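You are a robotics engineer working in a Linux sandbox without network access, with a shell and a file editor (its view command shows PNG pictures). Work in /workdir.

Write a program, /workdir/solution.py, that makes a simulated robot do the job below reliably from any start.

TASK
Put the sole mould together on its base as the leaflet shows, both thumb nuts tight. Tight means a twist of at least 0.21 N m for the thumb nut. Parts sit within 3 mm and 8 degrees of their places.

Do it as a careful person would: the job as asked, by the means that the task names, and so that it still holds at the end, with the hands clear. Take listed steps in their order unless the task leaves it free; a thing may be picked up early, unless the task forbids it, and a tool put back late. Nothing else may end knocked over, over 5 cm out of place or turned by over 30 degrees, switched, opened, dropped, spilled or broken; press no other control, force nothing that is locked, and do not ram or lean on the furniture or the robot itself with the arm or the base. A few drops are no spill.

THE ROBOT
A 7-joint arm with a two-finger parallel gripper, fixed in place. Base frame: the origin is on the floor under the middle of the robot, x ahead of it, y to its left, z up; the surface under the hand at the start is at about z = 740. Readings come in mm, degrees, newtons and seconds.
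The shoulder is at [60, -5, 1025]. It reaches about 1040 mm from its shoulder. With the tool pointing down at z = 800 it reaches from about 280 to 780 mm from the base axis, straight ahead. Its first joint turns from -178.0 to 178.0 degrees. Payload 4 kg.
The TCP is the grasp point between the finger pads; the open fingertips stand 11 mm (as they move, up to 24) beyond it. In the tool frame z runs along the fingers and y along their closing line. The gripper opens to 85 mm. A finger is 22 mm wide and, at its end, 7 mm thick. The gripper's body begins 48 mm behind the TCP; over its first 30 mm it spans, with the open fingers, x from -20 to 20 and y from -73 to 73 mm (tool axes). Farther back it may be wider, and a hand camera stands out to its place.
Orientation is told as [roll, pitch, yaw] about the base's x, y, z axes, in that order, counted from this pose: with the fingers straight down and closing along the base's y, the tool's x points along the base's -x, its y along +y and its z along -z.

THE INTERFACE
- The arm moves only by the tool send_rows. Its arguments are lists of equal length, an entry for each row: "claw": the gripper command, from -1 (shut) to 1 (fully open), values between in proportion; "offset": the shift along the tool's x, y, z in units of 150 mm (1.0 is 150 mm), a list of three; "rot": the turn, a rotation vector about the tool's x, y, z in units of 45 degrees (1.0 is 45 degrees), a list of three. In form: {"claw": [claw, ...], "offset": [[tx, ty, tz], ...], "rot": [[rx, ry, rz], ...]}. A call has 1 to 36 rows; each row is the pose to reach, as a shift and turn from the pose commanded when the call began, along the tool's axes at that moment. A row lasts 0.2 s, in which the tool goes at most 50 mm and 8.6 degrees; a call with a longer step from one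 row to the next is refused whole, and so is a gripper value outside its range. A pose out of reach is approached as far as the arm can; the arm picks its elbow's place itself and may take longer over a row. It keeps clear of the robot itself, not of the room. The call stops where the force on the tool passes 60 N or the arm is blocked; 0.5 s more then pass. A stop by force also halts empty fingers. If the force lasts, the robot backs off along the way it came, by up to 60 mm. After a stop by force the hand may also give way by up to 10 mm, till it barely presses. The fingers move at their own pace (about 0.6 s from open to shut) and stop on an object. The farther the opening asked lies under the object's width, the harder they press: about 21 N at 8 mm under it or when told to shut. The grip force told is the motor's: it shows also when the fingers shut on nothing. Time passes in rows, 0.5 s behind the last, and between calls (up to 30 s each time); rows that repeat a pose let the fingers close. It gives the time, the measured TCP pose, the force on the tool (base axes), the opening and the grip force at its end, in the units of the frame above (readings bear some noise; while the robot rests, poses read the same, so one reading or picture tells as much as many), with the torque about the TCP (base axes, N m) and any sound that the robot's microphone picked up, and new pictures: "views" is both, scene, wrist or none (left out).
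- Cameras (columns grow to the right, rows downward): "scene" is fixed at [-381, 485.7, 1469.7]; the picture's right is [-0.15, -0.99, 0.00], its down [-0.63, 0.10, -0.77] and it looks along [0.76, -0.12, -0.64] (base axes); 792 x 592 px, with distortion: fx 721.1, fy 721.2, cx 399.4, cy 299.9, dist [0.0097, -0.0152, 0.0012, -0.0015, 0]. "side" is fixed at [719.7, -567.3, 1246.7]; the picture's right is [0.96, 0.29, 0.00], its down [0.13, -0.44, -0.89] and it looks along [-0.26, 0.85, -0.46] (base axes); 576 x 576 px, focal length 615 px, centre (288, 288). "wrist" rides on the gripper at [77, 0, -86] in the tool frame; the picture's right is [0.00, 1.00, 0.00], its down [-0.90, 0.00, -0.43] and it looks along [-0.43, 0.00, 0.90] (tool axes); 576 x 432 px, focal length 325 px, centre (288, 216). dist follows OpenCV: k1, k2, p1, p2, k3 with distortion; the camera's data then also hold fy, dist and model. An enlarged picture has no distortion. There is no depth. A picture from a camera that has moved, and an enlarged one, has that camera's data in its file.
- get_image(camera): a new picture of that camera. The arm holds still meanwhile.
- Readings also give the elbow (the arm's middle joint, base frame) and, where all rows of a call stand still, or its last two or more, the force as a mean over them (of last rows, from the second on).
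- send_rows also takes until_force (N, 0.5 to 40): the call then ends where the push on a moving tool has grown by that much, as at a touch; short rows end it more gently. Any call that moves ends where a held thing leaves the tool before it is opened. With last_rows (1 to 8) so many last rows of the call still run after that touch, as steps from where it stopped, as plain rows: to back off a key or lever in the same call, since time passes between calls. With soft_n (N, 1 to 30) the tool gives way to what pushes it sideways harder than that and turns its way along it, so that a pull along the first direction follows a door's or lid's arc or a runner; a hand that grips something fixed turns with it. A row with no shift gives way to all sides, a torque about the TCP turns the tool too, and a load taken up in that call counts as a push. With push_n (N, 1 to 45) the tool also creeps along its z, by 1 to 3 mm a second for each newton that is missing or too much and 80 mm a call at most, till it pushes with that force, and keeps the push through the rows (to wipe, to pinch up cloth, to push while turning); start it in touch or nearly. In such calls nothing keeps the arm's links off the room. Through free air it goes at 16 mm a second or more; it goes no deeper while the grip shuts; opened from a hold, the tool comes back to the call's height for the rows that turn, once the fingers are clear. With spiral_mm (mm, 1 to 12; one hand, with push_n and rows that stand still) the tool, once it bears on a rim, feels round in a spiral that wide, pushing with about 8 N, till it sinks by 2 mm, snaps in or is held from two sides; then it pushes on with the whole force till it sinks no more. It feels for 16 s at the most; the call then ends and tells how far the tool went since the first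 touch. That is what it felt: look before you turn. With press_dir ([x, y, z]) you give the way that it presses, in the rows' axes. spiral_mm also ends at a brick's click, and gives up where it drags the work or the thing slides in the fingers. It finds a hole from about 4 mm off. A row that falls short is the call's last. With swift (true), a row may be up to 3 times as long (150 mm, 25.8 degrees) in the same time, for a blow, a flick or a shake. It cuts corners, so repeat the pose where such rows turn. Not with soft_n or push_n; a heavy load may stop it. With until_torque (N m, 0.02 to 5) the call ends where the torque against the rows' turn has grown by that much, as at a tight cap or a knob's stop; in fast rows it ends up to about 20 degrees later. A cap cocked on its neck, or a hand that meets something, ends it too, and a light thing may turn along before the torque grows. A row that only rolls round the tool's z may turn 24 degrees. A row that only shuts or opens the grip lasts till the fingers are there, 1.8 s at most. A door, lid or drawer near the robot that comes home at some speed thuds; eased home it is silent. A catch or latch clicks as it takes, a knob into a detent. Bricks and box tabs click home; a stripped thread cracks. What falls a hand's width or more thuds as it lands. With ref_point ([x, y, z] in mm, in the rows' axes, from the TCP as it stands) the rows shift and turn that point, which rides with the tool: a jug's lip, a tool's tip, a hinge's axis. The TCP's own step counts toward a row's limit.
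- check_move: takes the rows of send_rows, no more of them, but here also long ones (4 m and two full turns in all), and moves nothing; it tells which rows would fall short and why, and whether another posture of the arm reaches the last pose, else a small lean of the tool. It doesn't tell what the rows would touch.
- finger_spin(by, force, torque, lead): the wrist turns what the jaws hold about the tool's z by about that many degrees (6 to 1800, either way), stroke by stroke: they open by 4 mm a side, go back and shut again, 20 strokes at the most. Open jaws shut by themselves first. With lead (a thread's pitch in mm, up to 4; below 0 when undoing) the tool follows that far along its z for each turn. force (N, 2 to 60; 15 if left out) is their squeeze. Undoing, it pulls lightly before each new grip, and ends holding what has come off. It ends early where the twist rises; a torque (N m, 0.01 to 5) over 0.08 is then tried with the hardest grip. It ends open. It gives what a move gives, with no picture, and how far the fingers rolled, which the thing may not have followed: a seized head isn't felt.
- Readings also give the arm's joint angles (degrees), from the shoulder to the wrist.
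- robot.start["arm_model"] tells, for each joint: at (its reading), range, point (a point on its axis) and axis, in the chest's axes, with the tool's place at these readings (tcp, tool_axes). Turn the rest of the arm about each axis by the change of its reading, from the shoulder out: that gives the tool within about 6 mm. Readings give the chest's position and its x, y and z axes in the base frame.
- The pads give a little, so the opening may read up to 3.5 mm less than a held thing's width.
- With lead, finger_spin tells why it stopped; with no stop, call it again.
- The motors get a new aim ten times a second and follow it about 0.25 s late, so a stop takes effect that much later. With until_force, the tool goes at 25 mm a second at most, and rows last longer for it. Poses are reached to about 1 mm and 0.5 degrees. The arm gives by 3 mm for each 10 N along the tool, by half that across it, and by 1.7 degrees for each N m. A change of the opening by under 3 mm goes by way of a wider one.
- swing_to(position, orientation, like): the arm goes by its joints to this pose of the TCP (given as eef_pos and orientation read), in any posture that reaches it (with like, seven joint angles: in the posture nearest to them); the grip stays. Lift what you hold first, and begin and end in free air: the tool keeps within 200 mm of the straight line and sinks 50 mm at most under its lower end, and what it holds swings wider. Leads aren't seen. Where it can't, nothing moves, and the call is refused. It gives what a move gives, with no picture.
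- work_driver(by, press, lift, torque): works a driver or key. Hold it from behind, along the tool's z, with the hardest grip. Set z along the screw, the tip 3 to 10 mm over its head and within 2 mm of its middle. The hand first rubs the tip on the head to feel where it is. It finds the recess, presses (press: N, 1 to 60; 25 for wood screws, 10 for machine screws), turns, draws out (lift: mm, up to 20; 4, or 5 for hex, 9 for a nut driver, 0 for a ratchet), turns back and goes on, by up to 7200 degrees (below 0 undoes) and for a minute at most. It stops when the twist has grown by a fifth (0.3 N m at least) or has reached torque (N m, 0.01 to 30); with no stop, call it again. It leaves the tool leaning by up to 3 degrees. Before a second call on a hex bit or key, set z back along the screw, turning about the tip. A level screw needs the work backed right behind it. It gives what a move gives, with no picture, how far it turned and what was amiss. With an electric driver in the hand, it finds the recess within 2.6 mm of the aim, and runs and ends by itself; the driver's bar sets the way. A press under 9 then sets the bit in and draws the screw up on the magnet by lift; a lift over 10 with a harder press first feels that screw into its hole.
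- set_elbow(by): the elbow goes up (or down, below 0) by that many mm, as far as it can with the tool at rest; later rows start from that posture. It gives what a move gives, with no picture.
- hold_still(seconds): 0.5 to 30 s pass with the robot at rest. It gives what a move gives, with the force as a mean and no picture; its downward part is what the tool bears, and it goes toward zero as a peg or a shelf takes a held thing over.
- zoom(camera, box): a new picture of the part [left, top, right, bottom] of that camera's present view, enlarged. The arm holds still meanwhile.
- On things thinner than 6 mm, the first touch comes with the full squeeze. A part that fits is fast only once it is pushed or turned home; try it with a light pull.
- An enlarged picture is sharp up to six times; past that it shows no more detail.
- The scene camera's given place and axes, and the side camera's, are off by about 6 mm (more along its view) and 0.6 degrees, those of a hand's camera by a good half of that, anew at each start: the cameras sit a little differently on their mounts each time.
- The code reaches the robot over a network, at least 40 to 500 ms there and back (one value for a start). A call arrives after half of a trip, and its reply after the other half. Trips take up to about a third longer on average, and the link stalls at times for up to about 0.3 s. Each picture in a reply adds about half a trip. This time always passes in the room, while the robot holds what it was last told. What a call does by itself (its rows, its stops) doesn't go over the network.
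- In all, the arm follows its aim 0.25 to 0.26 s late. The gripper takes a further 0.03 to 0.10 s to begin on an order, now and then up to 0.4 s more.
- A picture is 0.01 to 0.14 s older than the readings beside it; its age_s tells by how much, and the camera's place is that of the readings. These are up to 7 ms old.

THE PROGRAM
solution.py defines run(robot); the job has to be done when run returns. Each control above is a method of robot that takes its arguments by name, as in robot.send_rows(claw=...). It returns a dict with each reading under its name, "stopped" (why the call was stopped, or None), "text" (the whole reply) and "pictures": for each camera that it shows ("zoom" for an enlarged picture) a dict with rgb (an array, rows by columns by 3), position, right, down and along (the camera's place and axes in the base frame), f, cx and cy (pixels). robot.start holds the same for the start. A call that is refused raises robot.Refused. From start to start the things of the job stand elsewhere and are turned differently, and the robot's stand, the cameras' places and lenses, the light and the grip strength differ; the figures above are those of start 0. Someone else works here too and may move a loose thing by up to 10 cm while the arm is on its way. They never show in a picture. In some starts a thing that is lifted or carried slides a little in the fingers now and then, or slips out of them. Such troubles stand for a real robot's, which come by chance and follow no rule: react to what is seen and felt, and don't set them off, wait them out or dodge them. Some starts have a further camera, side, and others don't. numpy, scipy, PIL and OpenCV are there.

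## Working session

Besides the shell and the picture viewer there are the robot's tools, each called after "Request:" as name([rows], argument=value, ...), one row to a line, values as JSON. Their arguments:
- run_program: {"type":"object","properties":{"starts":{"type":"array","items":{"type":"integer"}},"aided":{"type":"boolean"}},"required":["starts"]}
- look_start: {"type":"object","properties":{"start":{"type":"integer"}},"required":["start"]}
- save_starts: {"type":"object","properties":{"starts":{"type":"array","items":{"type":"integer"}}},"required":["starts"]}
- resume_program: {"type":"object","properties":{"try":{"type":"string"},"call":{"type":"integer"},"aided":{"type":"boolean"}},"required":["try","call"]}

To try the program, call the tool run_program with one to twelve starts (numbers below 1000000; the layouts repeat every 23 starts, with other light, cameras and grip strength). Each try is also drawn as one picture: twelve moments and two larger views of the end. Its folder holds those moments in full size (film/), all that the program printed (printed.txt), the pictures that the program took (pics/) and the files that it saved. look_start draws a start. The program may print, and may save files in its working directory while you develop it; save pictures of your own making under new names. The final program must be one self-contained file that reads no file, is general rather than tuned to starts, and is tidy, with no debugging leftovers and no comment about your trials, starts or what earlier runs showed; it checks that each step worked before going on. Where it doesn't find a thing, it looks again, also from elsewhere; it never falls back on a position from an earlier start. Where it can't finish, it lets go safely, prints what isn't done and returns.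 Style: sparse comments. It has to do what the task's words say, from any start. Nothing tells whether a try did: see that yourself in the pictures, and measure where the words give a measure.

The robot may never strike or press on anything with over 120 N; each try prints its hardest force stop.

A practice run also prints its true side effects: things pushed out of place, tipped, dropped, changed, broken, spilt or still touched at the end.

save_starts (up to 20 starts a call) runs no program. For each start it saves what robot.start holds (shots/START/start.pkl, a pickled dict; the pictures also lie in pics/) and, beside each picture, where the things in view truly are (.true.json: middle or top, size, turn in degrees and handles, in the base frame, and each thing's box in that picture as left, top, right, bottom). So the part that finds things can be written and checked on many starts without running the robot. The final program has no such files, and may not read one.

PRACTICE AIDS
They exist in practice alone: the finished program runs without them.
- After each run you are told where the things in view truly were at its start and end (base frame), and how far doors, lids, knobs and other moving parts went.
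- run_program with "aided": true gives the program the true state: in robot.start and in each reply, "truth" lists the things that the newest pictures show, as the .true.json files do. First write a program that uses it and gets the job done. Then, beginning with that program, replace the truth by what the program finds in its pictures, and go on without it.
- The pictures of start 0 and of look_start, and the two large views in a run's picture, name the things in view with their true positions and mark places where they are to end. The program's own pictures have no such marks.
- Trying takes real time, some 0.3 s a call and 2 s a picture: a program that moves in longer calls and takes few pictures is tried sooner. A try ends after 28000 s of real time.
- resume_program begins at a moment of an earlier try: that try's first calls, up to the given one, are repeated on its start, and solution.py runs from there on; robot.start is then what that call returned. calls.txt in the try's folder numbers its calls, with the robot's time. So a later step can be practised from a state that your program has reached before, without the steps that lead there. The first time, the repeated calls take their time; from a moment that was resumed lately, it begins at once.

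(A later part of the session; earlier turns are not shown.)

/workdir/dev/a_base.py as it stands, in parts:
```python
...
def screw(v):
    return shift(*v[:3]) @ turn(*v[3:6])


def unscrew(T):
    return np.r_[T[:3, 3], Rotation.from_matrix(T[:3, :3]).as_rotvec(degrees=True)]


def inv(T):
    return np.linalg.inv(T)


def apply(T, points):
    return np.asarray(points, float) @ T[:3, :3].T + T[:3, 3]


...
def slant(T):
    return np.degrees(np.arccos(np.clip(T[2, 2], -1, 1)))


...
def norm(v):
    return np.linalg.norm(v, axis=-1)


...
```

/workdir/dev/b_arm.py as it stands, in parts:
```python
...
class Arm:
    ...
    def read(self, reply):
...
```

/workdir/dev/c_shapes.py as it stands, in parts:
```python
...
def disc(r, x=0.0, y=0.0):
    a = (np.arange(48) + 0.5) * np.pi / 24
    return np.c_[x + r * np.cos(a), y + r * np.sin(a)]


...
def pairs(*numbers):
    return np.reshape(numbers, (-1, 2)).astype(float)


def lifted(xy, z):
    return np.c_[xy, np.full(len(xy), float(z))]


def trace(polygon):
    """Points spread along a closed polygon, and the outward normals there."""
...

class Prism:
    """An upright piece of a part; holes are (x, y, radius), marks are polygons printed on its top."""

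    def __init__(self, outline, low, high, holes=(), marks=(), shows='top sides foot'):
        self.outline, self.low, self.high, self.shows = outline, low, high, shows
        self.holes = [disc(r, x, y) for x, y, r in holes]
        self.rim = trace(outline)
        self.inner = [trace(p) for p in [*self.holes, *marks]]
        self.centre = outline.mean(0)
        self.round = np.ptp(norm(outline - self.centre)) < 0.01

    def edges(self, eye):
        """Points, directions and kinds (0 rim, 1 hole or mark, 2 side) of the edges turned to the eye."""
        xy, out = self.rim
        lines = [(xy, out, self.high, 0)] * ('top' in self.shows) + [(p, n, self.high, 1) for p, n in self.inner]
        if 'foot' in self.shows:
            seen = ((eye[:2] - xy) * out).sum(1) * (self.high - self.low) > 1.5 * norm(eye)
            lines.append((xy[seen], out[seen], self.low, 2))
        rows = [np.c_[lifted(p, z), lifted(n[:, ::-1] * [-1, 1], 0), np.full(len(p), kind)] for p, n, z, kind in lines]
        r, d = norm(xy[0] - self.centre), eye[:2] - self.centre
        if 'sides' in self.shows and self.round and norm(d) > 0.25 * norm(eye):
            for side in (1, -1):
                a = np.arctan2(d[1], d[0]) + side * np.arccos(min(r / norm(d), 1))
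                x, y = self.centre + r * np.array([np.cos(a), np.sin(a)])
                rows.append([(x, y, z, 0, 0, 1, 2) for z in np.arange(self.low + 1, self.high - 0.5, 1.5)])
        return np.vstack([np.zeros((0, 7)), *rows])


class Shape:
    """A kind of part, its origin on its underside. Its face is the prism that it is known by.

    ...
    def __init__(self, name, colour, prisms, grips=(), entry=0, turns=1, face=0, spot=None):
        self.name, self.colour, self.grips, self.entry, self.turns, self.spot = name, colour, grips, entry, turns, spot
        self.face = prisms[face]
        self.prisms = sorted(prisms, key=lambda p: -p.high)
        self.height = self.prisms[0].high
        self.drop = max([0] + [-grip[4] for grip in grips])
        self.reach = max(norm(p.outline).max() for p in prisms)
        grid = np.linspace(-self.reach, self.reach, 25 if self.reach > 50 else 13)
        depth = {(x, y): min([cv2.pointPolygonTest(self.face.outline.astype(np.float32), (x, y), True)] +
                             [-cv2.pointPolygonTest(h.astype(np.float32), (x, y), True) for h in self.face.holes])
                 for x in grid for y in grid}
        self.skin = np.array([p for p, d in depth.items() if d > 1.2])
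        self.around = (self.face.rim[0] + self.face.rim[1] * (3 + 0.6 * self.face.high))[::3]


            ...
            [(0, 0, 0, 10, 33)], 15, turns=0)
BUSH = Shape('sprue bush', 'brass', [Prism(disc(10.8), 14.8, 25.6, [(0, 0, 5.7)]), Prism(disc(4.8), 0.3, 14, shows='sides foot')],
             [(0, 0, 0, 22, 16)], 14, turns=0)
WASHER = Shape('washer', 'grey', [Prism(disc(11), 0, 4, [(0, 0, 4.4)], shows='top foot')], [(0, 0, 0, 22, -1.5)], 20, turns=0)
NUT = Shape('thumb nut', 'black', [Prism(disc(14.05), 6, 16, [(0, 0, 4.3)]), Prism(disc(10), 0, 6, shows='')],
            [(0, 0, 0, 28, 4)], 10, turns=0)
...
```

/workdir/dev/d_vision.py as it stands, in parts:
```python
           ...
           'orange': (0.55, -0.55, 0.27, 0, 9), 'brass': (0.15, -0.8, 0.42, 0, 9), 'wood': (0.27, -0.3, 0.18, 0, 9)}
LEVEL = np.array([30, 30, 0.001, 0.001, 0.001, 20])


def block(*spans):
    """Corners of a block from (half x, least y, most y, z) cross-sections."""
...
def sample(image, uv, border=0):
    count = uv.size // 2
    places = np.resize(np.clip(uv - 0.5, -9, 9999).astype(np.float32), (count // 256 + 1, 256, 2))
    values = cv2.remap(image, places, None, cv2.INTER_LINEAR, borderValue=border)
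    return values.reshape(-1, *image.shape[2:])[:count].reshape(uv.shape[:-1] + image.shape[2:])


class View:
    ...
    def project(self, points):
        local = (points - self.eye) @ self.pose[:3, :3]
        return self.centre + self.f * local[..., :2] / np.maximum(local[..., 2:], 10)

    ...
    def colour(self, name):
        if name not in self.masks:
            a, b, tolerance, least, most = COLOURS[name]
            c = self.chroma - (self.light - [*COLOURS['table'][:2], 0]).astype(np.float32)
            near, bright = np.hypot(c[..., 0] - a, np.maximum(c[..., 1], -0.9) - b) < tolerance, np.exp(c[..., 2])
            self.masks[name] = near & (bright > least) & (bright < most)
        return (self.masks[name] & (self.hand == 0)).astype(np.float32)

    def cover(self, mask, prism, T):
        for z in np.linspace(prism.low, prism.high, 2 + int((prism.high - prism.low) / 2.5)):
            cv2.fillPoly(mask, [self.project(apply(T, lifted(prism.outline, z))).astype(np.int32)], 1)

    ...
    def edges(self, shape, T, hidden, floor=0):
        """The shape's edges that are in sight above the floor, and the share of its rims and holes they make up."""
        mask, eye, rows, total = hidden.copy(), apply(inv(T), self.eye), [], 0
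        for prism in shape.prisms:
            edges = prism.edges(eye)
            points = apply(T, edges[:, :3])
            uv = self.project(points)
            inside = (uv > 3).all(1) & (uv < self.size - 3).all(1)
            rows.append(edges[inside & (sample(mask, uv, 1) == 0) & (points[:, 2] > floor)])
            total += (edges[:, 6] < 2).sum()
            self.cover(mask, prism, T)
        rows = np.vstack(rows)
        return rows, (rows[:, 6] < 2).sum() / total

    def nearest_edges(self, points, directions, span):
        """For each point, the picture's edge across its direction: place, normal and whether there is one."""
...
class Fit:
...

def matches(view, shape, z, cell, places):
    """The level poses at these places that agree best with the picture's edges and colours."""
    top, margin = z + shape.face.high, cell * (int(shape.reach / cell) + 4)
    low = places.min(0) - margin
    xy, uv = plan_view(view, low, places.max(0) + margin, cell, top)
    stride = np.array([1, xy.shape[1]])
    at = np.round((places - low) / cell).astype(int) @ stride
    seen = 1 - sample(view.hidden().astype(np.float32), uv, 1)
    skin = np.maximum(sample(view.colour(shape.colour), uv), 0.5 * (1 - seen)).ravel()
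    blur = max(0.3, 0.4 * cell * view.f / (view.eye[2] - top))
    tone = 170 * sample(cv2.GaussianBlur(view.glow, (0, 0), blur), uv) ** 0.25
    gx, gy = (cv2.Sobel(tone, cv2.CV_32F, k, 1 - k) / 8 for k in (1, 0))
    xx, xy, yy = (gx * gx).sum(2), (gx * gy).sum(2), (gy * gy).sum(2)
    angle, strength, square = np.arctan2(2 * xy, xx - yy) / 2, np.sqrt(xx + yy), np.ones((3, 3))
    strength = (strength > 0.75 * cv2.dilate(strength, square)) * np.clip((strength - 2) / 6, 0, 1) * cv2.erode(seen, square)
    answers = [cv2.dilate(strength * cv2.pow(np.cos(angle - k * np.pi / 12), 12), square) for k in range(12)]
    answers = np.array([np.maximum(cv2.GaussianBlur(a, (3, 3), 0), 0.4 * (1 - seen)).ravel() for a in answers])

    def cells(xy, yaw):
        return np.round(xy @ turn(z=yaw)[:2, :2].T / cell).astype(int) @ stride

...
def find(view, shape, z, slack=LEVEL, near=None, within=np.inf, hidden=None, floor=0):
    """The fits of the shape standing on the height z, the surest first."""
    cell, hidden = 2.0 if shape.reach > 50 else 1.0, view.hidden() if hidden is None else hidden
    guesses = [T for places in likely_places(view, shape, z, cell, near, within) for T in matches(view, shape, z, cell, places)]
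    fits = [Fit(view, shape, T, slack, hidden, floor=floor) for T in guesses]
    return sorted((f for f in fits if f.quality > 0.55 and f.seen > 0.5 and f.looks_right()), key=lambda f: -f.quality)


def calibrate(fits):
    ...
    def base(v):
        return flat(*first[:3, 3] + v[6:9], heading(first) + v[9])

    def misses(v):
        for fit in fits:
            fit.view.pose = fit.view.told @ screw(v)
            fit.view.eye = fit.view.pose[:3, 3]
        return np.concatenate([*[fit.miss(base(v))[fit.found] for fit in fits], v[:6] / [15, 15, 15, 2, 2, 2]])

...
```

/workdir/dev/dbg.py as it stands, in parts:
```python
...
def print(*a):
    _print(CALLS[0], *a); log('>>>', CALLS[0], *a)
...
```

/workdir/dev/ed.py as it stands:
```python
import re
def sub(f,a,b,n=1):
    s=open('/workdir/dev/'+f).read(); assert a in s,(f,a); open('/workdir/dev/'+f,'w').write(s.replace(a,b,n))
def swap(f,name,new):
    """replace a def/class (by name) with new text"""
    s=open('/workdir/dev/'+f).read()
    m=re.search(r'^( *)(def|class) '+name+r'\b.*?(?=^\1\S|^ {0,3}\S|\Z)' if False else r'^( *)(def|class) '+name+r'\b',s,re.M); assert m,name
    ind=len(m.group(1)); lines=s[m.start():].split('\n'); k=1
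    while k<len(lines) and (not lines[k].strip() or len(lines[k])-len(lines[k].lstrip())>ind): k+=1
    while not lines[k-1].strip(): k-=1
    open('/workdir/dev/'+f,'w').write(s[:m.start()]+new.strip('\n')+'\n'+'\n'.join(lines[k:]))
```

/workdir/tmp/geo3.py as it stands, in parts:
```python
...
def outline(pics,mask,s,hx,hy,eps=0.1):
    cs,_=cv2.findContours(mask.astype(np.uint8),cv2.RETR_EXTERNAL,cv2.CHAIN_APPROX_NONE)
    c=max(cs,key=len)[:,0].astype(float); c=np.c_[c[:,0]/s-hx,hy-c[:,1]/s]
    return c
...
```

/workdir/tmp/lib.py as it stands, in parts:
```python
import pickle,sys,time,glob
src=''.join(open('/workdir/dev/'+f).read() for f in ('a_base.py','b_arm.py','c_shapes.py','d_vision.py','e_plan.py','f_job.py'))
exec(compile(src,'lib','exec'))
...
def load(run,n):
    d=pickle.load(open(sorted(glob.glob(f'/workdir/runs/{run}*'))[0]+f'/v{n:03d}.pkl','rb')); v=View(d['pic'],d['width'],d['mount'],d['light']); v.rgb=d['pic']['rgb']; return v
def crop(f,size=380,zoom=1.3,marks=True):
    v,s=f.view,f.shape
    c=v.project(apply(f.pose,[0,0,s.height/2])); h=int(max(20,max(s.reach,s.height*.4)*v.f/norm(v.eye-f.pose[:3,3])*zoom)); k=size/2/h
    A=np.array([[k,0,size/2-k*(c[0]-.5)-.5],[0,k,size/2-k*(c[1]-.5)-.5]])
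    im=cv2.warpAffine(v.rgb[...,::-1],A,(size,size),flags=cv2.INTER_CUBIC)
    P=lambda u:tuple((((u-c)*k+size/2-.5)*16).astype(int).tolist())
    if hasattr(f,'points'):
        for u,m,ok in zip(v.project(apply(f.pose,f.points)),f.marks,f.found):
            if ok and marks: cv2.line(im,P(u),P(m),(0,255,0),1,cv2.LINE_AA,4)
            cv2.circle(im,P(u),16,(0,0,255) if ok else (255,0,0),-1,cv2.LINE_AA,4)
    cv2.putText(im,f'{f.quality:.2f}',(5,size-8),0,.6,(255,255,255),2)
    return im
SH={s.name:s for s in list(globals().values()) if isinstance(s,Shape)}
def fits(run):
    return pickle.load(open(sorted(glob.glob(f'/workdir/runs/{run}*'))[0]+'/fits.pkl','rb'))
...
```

View /workdir/tmp/o.png

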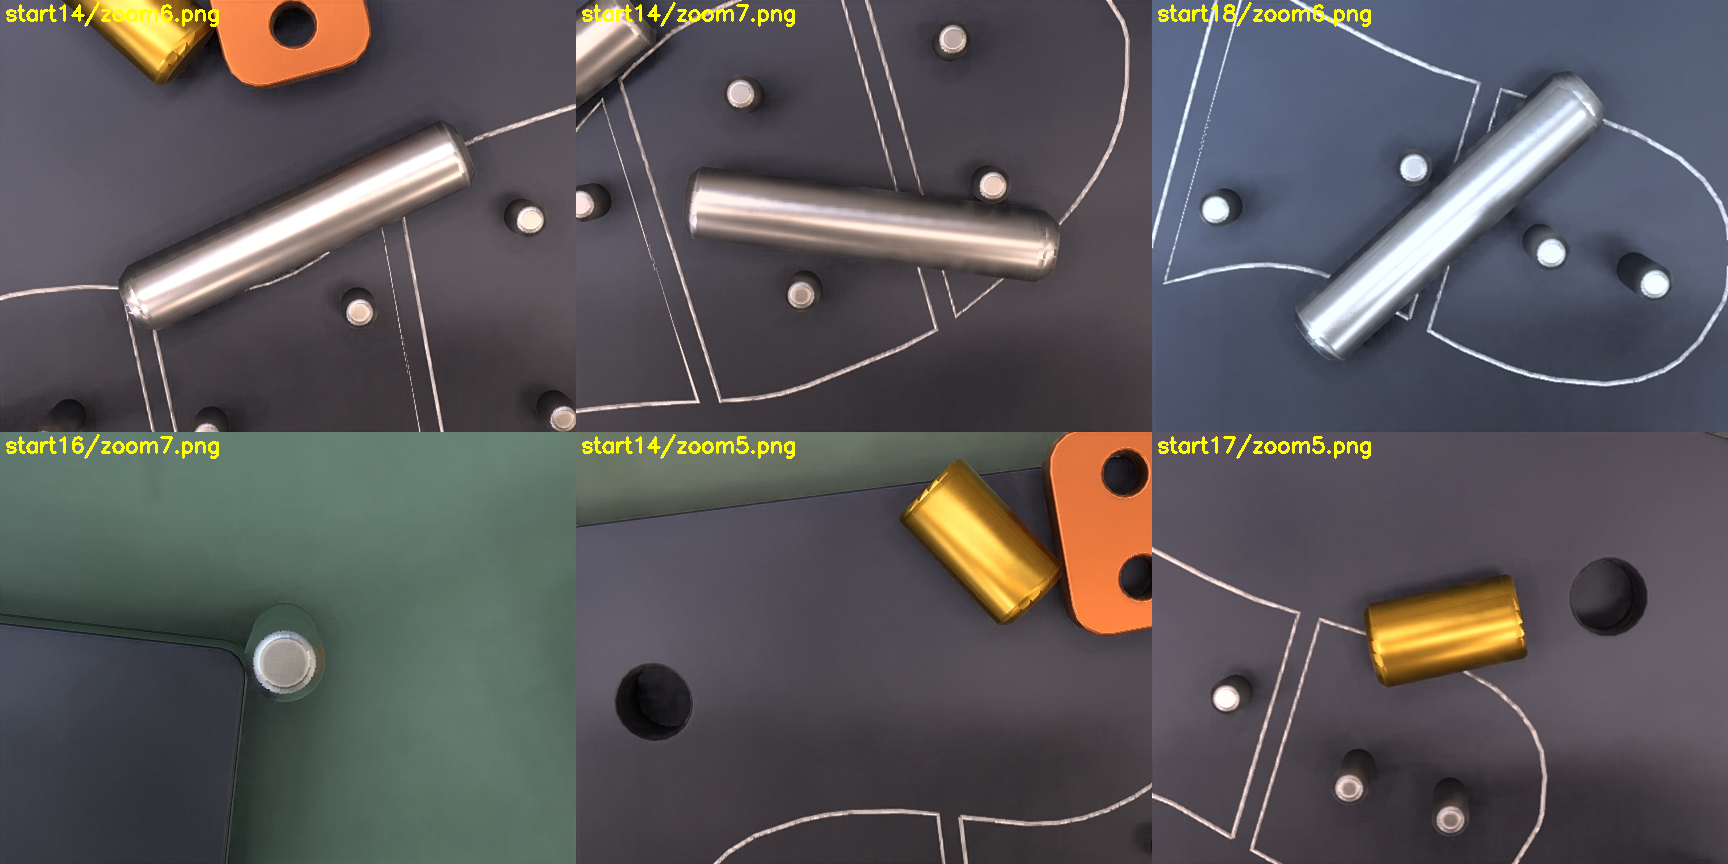

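```bash
cd /workdir/dev; cat > /tmp/x.py <<'E'
from ed import *
swap('c_shapes.py','Prism','''
class Prism:
    """An upright piece of a part; holes are (x, y, radius), marks are polygons on its top alone."""

    def __init__(self, outline, low, high, holes=(), marks=(), shows='top sides foot'):
        self.outline, self.low, self.high, self.shows = outline, low, high, shows
        self.holes = [disc(r, x, y) for x, y, r in holes]
        self.rim = trace(outline)
        self.inner = [trace(p) for p in [*self.holes, *marks]]
        sides = np.roll(outline, -1, 0) - outline
        self.walls = sides[:, ::-1] * [1, -1] / norm(sides)[:, None] * np.sign(cv2.contourArea(outline.astype(np.float32), True))
        self.sharp = (self.walls * np.roll(self.walls, 1, 0)).sum(1) < 0.7
        self.corners = np.vstack([lifted(outline, low), lifted(outline, high)])

    def edges(self, eye):
        """Points, directions and kinds (0 rim, 1 hole or mark, 2 side) of the edges turned to the eye."""
        (xy, out), far, lines = self.rim, norm(eye), []
        wall = ((eye[:2] - xy) * out).sum(1) * max(self.high - self.low, 6 * (eye[2] < 0.7 * far)) > 1.5 * far
        for name, z, rise, inner in (('top', self.high, eye[2] - self.high, self.inner),
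                                     ('foot', self.low, self.low - eye[2], self.inner[:len(self.holes)])):
            if name in self.shows:
                lines.append((xy, out, z, 0) if rise > 0 else (xy[wall], out[wall], z, 2))
            lines += [(p, n, z, 1) for p, n in inner if rise > 0.3 * far]
        rows = [np.column_stack([lifted(p, z), -n[:, 1], n[:, 0], np.tile([0, kind], (len(p), 1))]) for p, n, z, kind in lines]
        if 'sides' in self.shows and norm(eye[:2]) > (0.6 if self.sharp.any() else 0.25) * far:
            facing = ((eye[:2] - self.outline) * self.walls).sum(1) > 0
            uprights = self.outline[(facing != np.roll(facing, 1)) | (facing & self.sharp)]
            rows += [[(x, y, z, 0, 0, 1, 2) for z in np.arange(self.low + 1, self.high - 0.5, 1.5)] for x, y in uprights]
        return np.vstack([np.zeros((0, 7)), *rows])
''')
sub('c_shapes.py',"        self.around = (self.face.rim[0] + self.face.rim[1] * (3 + 0.6 * self.face.high))[::3]\n",
"""        self.corners = np.vstack([p.corners for p in prisms])
        self.middle = np.array([*self.skin.mean(0), self.height / 2])
        self.size = norm(self.corners - self.middle).max()
        self.surface = np.vstack([lifted(self.skin, z) for z in (self.face.low, self.face.high)] +
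                                 [lifted(p.rim[0][::2], z) for p in prisms for z in np.linspace(p.low, p.high, 2 + int(p.high - p.low) // 6)])
""")
sub('c_shapes.py',"Prism(disc(10.8), 14.8, 25.6, [(0, 0, 5.7)])","Prism(disc(10.8), 14.8, 25.6, marks=[disc(5.7)])")
sub('c_shapes.py',"Prism(disc(10), 0, 6, shows='')]","Prism(disc(10), 0, 6, [(0, 0, 4.3)], shows='foot')]")
swap('d_vision.py','hidden','''
    def skyline(self, things):
        """For each pixel, the height at which the fingers or one of these things block the view."""
        heights = np.zeros(self.size[::-1], np.float32)
        layers = [apply(t.pose, lifted(p.outline, z)) for t in things for p in t.shape.prisms for z in p.levels]
        for layer in sorted(layers, key=lambda layer: layer[:, 2].mean()):
            cv2.fillPoly(heights, [self.project(layer).astype(np.int32)], layer[:, 2].mean())
        return np.maximum(heights, self.hand * np.float32(9999))

    def hidden(self, bodies=(), above=0):
        """The pixels taken up by the fingers and by the pieces of these things that rise above a height."""
        mask = self.hand.copy()
        for body in bodies:
            for prism in body.shape.prisms:
                if apply(body.pose, prism.corners)[:, 2].max() > above:
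                    self.cover(mask, prism, body.pose)
        return cv2.dilate(mask, np.ones((5, 5), np.uint8))
''')
sub('c_shapes.py',"        self.corners = np.vstack([lifted(outline, low), lifted(outline, high)])\n","        self.corners = np.vstack([lifted(outline, low), lifted(outline, high)])\n        self.levels = np.linspace(low, high, 2 + int((high - low) / 2.5))\n")
sub('d_vision.py',"for z in np.linspace(prism.low, prism.high, 2 + int((prism.high - prism.low) / 2.5)):","for z in prism.levels:")
sub('d_vision.py',"        for prism in shape.prisms:\n            edges = prism.edges(eye)","        for prism in sorted(shape.prisms, key=lambda p: abs(np.clip(eye[2], p.low, p.high) - eye[2])):\n            edges = prism.edges(eye)")
sub('d_vision.py',"total += (edges[:, 6] < 2).sum()","total += (edges[:, 6] < kinds).sum()")
sub('d_vision.py',"return rows, (rows[:, 6] < 2).sum() / total","return rows, (rows[:, 6] < kinds).sum() / max(total, 1)")
sub('d_vision.py',"        mask, eye, rows, total = hidden.copy(), apply(inv(T), self.eye), [], 0\n","        mask, eye, rows, total = hidden.copy(), apply(inv(T), self.eye), [], 0\n        kinds = 2 if slant(T) < 45 else 3\n")
swap('d_vision.py','Fit','''
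class Match:
    """A shape's edges in a view, each with the picture's nearest edge within some pixels."""

    def __init__(self, view, hidden, shape, T, floor, span, stage):
        self.view, self.scale = view, view.f / norm(T[:3, 3] - view.eye)
        self.pixels = np.geomspace(max(span * self.scale, 2.5), max(2, 0.6 * self.scale), 4)[stage]
        edges, self.seen = view.edges(shape, T, hidden, floor)
        self.points, self.kinds = edges[:, :3], edges[:, 6]
        if len(edges):
            self.marks, self.normals, self.found = view.nearest_edges(
                apply(T, self.points), edges[:, 3:6] @ T[:3, :3].T, self.pixels)

    def miss(self, T):
        return ((self.view.project(apply(T, self.points)) - self.marks) * self.normals).sum(1)

    def good(self, T):
        return self.found & (abs(self.miss(T)) < 0.65 + 0.25 * self.scale)


class Fit:
    """A shape's pose drawn onto the edges in a view and in more (view, hidden) pairs.

    Slack is how far it may stray, in its own axes.
    """

    def __init__(self, view, shape, guess, slack=LEVEL, hidden=None, span=3.0, floor=0, more=()):
        sights = [(view, view.hidden() if hidden is None else hidden), *more]
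        stiffness = np.diag(1 / np.square(np.array(slack, float) * [1, 1, 1, 1, 1, 1 if shape.turns else 1e-4]))
        self.shape, self.view, self.pose, self.quality, self.support = shape, view, guess, 0.0, 0.0
        for stage in range(4):
            matches = [Match(*sight, shape, self.pose, floor, span, stage) for sight in sights]
            self.seen, self.matches = np.mean([m.seen for m in matches]), [m for m in matches if len(m.points) >= 10]
            if not self.matches:
                return
            found, pixels = self.join(lambda m: m.found), self.join(lambda m: m.pixels + 0 * m.kinds)
            for _ in range(4):
                miss = self.miss(self.pose)
                slopes = np.array([self.miss(self.pose @ nudge) - miss for nudge in NUDGES]) / 0.01
                weighted = slopes * found / (1 + (4 * miss / pixels) ** 2)
                strayed = unscrew(inv(guess) @ self.pose)
                self.pose = self.pose @ screw(-np.linalg.solve(weighted @ slopes.T + stiffness,
                                                               weighted @ miss + stiffness @ strayed))
        good, kinds = self.join(lambda m: m.good(self.pose)), self.join(lambda m: m.kinds)
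        shares = [good[kinds == kind].mean() for kind in (0, 1) if (kinds == kind).sum() > 8]
        self.support = good.mean()
        self.quality = float(np.mean(shares) + min(shares)) / 2 if shares else 0.0

    def join(self, values):
        return np.concatenate([values(match) for match in self.matches])

    def miss(self, T):
        return self.join(lambda m: m.miss(T))

    def tint(self, colour, xy, z):
        uv = self.view.project(apply(self.pose, lifted(xy, z)))
        seen = sample(self.view.hand, uv, 1) == 0
        return sample(self.view.colour(colour), uv)[seen].mean() if seen.any() else 0.5

    def looks_right(self):
        shape = self.shape
        spot = not shape.spot or self.tint(shape.spot[2], disc(1.5, *shape.spot[:2]), shape.face.high) > 0.6
        return spot and self.tint(shape.colour, shape.skin, shape.face.high) > 0.5
''')
sub('d_vision.py',"LEVEL = np.array([30, 30, 0.001, 0.001, 0.001, 20])\n","LEVEL = np.array([30, 30, 0.001, 0.001, 0.001, 20])\nFREE = np.array([10, 10, 10, 20, 20, 20])\nNUDGES = [screw(step) for step in 0.01 * np.eye(6)]\n")
sub('d_vision.py',"[*[fit.miss(base(v))[fit.found] for fit in fits]","[*[fit.miss(base(v))[fit.matches[0].found] for fit in fits]")
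# factor the oriented edge maps out of matches
s=open('d_vision.py').read()
a=s.index("    gx, gy = (cv2.Sobel(tone"); b=s.index("    def cells(xy, yaw)")
s=s[:a]+"    answers = edge_maps(tone, seen, 3).reshape(12, -1)\n\n"+s[b:]
s=s.replace("def matches(view, shape, z, cell, places):",'''def edge_maps(tone, seen, width):
    """For twelve directions of the normal, how well an edge runs by each pixel."""
    gx, gy = (cv2.Sobel(tone, cv2.CV_32F, k, 1 - k) / 8 for k in (1, 0))
    xx, xy, yy = (gx * gx).sum(2), (gx * gy).sum(2), (gy * gy).sum(2)
    angle, strength, square = np.arctan2(2 * xy, xx - yy) / 2, np.sqrt(xx + yy), np.ones((3, 3))
    strength = (strength > 0.75 * cv2.dilate(strength, square)) * np.clip((strength - 2) / 6, 0, 1) * cv2.erode(seen, square)
    maps = [cv2.dilate(strength * cv2.pow(np.cos(angle - k * np.pi / 12), 12), np.ones((width, width))) for k in range(12)]
    return np.array([np.maximum(cv2.GaussianBlur(m, (width, width), 0), 0.4 * (1 - seen)) for m in maps])


def level_matches(view, shape, z, cell, places):''').replace("for T in matches(view, shape, z, cell, places)]","\n               for T in level_matches(view, shape, z, cell, places)]").replace("within) \n","within)\n")
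open('d_vision.py','w').write(s)
E
PYTHONPATH=. python3 /tmp/x.py; cd ../tmp; sed -i "s/    if hasattr(f,'points'):/    if hasattr(f,'matches') and f.matches: m_=f.matches[0]; f.points,f.marks,f.found=m_.points,m_.marks,m_.found\n    if hasattr(f,'points'):/" lib.py
cat > t3.py <<'E'
# regression: refit saved fits with the new edge model
from lib import *
for run in ('021_start0','021_start13'):
    F=fits(run); worst=[]
    for f in F:
        if f['what'] not in ('held','nut'): continue
        v=load(run,f['n']); s=SH[f['shape']]
        g=Fit(v,s,f['guess'],[2, 2, 0.7, 1.5, 1.5, 3]) if f['what']=='held' else Fit(v,s,f['pose'],[0.3, 0.3, 3, 0.01, 0.01, 1])
        d=unscrew(inv(f['pose'])@g.pose)
        if abs(d).max()>0.15 or abs(g.quality-f['q'])>0.04: print(run,f['what'],f['shape'],d,round(f['q'],2),round(g.quality,2),round(g.support,2))
E
python3 t3.py
```

```text
021_start0 held guide pin [ 0.02  0.    0.01  0.01  0.05 -0.  ] 0.74 0.68 0.82
021_start0 held guide pin [-0.01 -0.    0.01 -0.09 -0.   -0.  ] 0.71 0.76 0.82
021_start0 nut thumb nut [-0.13  0.27  0.35  0.    0.   -0.  ] 0.94 0.95 0.91
021_start0 nut thumb nut [-0.13  0.26  0.34  0.    0.   -0.  ] 0.95 0.95 0.92
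021_start0 nut thumb nut [-0.09  0.2   0.25  0.    0.   -0.  ] 0.93 0.93 0.88
021_start0 nut thumb nut [-0.12  0.3   0.36  0.    0.   -0.  ] 0.92 0.9 0.88
021_start0 nut thumb nut [-0.11  0.26  0.31  0.    0.   -0.  ] 0.93 0.93 0.91
021_start0 nut thumb nut [-0.09  0.21  0.26  0.    0.   -0.  ] 0.93 0.93 0.92
021_start0 nut thumb nut [-0.12  0.24  0.31  0.    0.   -0.  ] 0.9 0.9 0.9
021_start0 nut thumb nut [-0.11  0.23  0.28  0.    0.   -0.  ] 0.93 0.93 0.91
021_start0 nut thumb nut [-0.1   0.21  0.26  0.    0.   -0.  ] 0.93 0.93 0.87
021_start0 nut thumb nut [-0.08  0.2   0.25  0.    0.   -0.  ] 0.81 0.81 0.82
021_start0 nut thumb nut [-0.13  0.29  0.34  0.    0.   -0.  ] 0.89 0.93 0.88
021_start0 nut thumb nut [-0.15  0.3   0.37  0.    0.   -0.  ] 0.84 0.85 0.94
021_start0 nut thumb nut [-0.11  0.23  0.28  0.    0.   -0.  ] 0.9 0.88 0.93
021_start0 nut thumb nut [-0.1   0.23  0.29  0.    0.   -0.  ] 0.82 0.82 0.92
021_start0 nut thumb nut [-0.01  0.17  0.18  0.    0.   -0.  ] 0.88 0.88 0.87
021_start0 nut thumb nut [-0.01  0.18  0.18  0.    0.   -0.  ] 0.8 0.77 0.85
021_start13 held guide pin [-0.01  0.    0.   -0.01 -0.01 -0.  ] 0.72 0.78 0.91
021_start13 nut thumb nut [-0.07  0.16  0.2   0.    0.    0.  ] 0.91 0.91 0.91
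021_start13 nut thumb nut [-0.06  0.13  0.17  0.    0.   -0.  ] 0.91 0.93 0.9
021_start13 nut thumb nut [-0.06  0.13  0.17  0.    0.   -0.  ] 0.92 0.9 0.9
021_start13 nut thumb nut [-0.06  0.14  0.17  0.    0.   -0.  ] 0.91 0.93 0.94
021_start13 nut thumb nut [-0.04  0.15  0.17  0.    0.   -0.  ] 0.9 0.89 0.89
021_start13 nut thumb nut [-0.07  0.12  0.16  0.    0.   -0.  ] 0.93 0.9 0.93
021_start13 nut thumb nut [-0.09  0.15  0.21  0.    0.   -0.  ] 0.9 0.89 0.88
021_start13 nut thumb nut [-0.09  0.17  0.22  0.    0.   -0.  ] 0.8 0.78 0.85
021_start13 nut thumb nut [-0.07  0.15  0.19  0.    0.   -0.  ] 0.84 0.84 0.93
021_start13 nut thumb nut [-0.08  0.14  0.18  0.    0.   -0.  ] 0.87 0.87 0.87
021_start13 nut thumb nut [-0.09  0.12  0.23  0.    0.    0.  ] 0.88 0.89 0.85
021_start13 nut thumb nut [-0.06  0.08  0.16  0.    0.    0.  ] 0.89 0.88 0.82
021_start13 nut thumb nut [-0.08  0.12  0.23  0.    0.    0.  ] 0.87 0.86 0.83
021_start13 nut thumb nut [-0.1   0.16  0.31  0.    0.    0.  ] 0.89 0.89 0.83
021_start13 nut thumb nut [-0.14  0.19  0.36 -0.    0.    0.  ] 0.85 0.86 0.86
021_start13 nut thumb nut [-0.11  0.19  0.34  0.   -0.    0.  ] 0.85 0.87 0.85
021_start13 nut thumb nut [-0.13  0.18  0.35  0.    0.    0.  ] 0.85 0.86 0.88
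021_start13 nut thumb nut [-0.11  0.16  0.31  0.    0.    0.  ] 0.9 0.91 0.88
021_start13 nut thumb nut [-0.11  0.17  0.31  0.    0.    0.  ] 0.9 0.9 0.87
021_start13 nut thumb nut [-0.14  0.21  0.41  0.    0.    0.  ] 0.86 0.89 0.87
021_start13 nut thumb nut [-0.11  0.15  0.28  0.    0.    0.  ] 0.88 0.88 0.84
021_start13 nut thumb nut [-0.11  0.16  0.29  0.    0.    0.  ] 0.89 0.9 0.86
021_start13 nut thumb nut [-0.12  0.19  0.34  0.    0.    0.  ] 0.85 0.85 0.84
021_start13 nut thumb nut [-0.12  0.21  0.37  0.   -0.    0.  ] 0.86 0.82 0.85
021_start13 nut thumb nut [-0.13  0.19  0.34  0.    0.    0.  ] 0.71 0.68 0.87
021_start13 nut thumb nut [-0.1   0.14  0.26  0.    0.    0.  ] 0.69 0.7 0.85
021_start13 nut thumb nut [-0.09  0.13  0.25  0.   -0.    0.  ] 0.68 0.74 0.89
021_start13 nut thumb nut [-0.07  0.11  0.21  0.    0.    0.  ] 0.76 0.76 0.87
021_start13 nut thumb nut [-0.11  0.17  0.32  0.   -0.    0.  ] 0.86 0.85 0.9
021_start13 nut thumb nut [-0.08  0.12  0.24  0.    0.   -0.  ] 0.8 0.82 0.89
021_start13 nut thumb nut [-0.09  0.15  0.28  0.   -0.    0.  ] 0.89 0.89 0.92
021_start13 nut thumb nut [-0.12  0.2   0.37  0.   -0.    0.  ] 0.77 0.78 0.91
```

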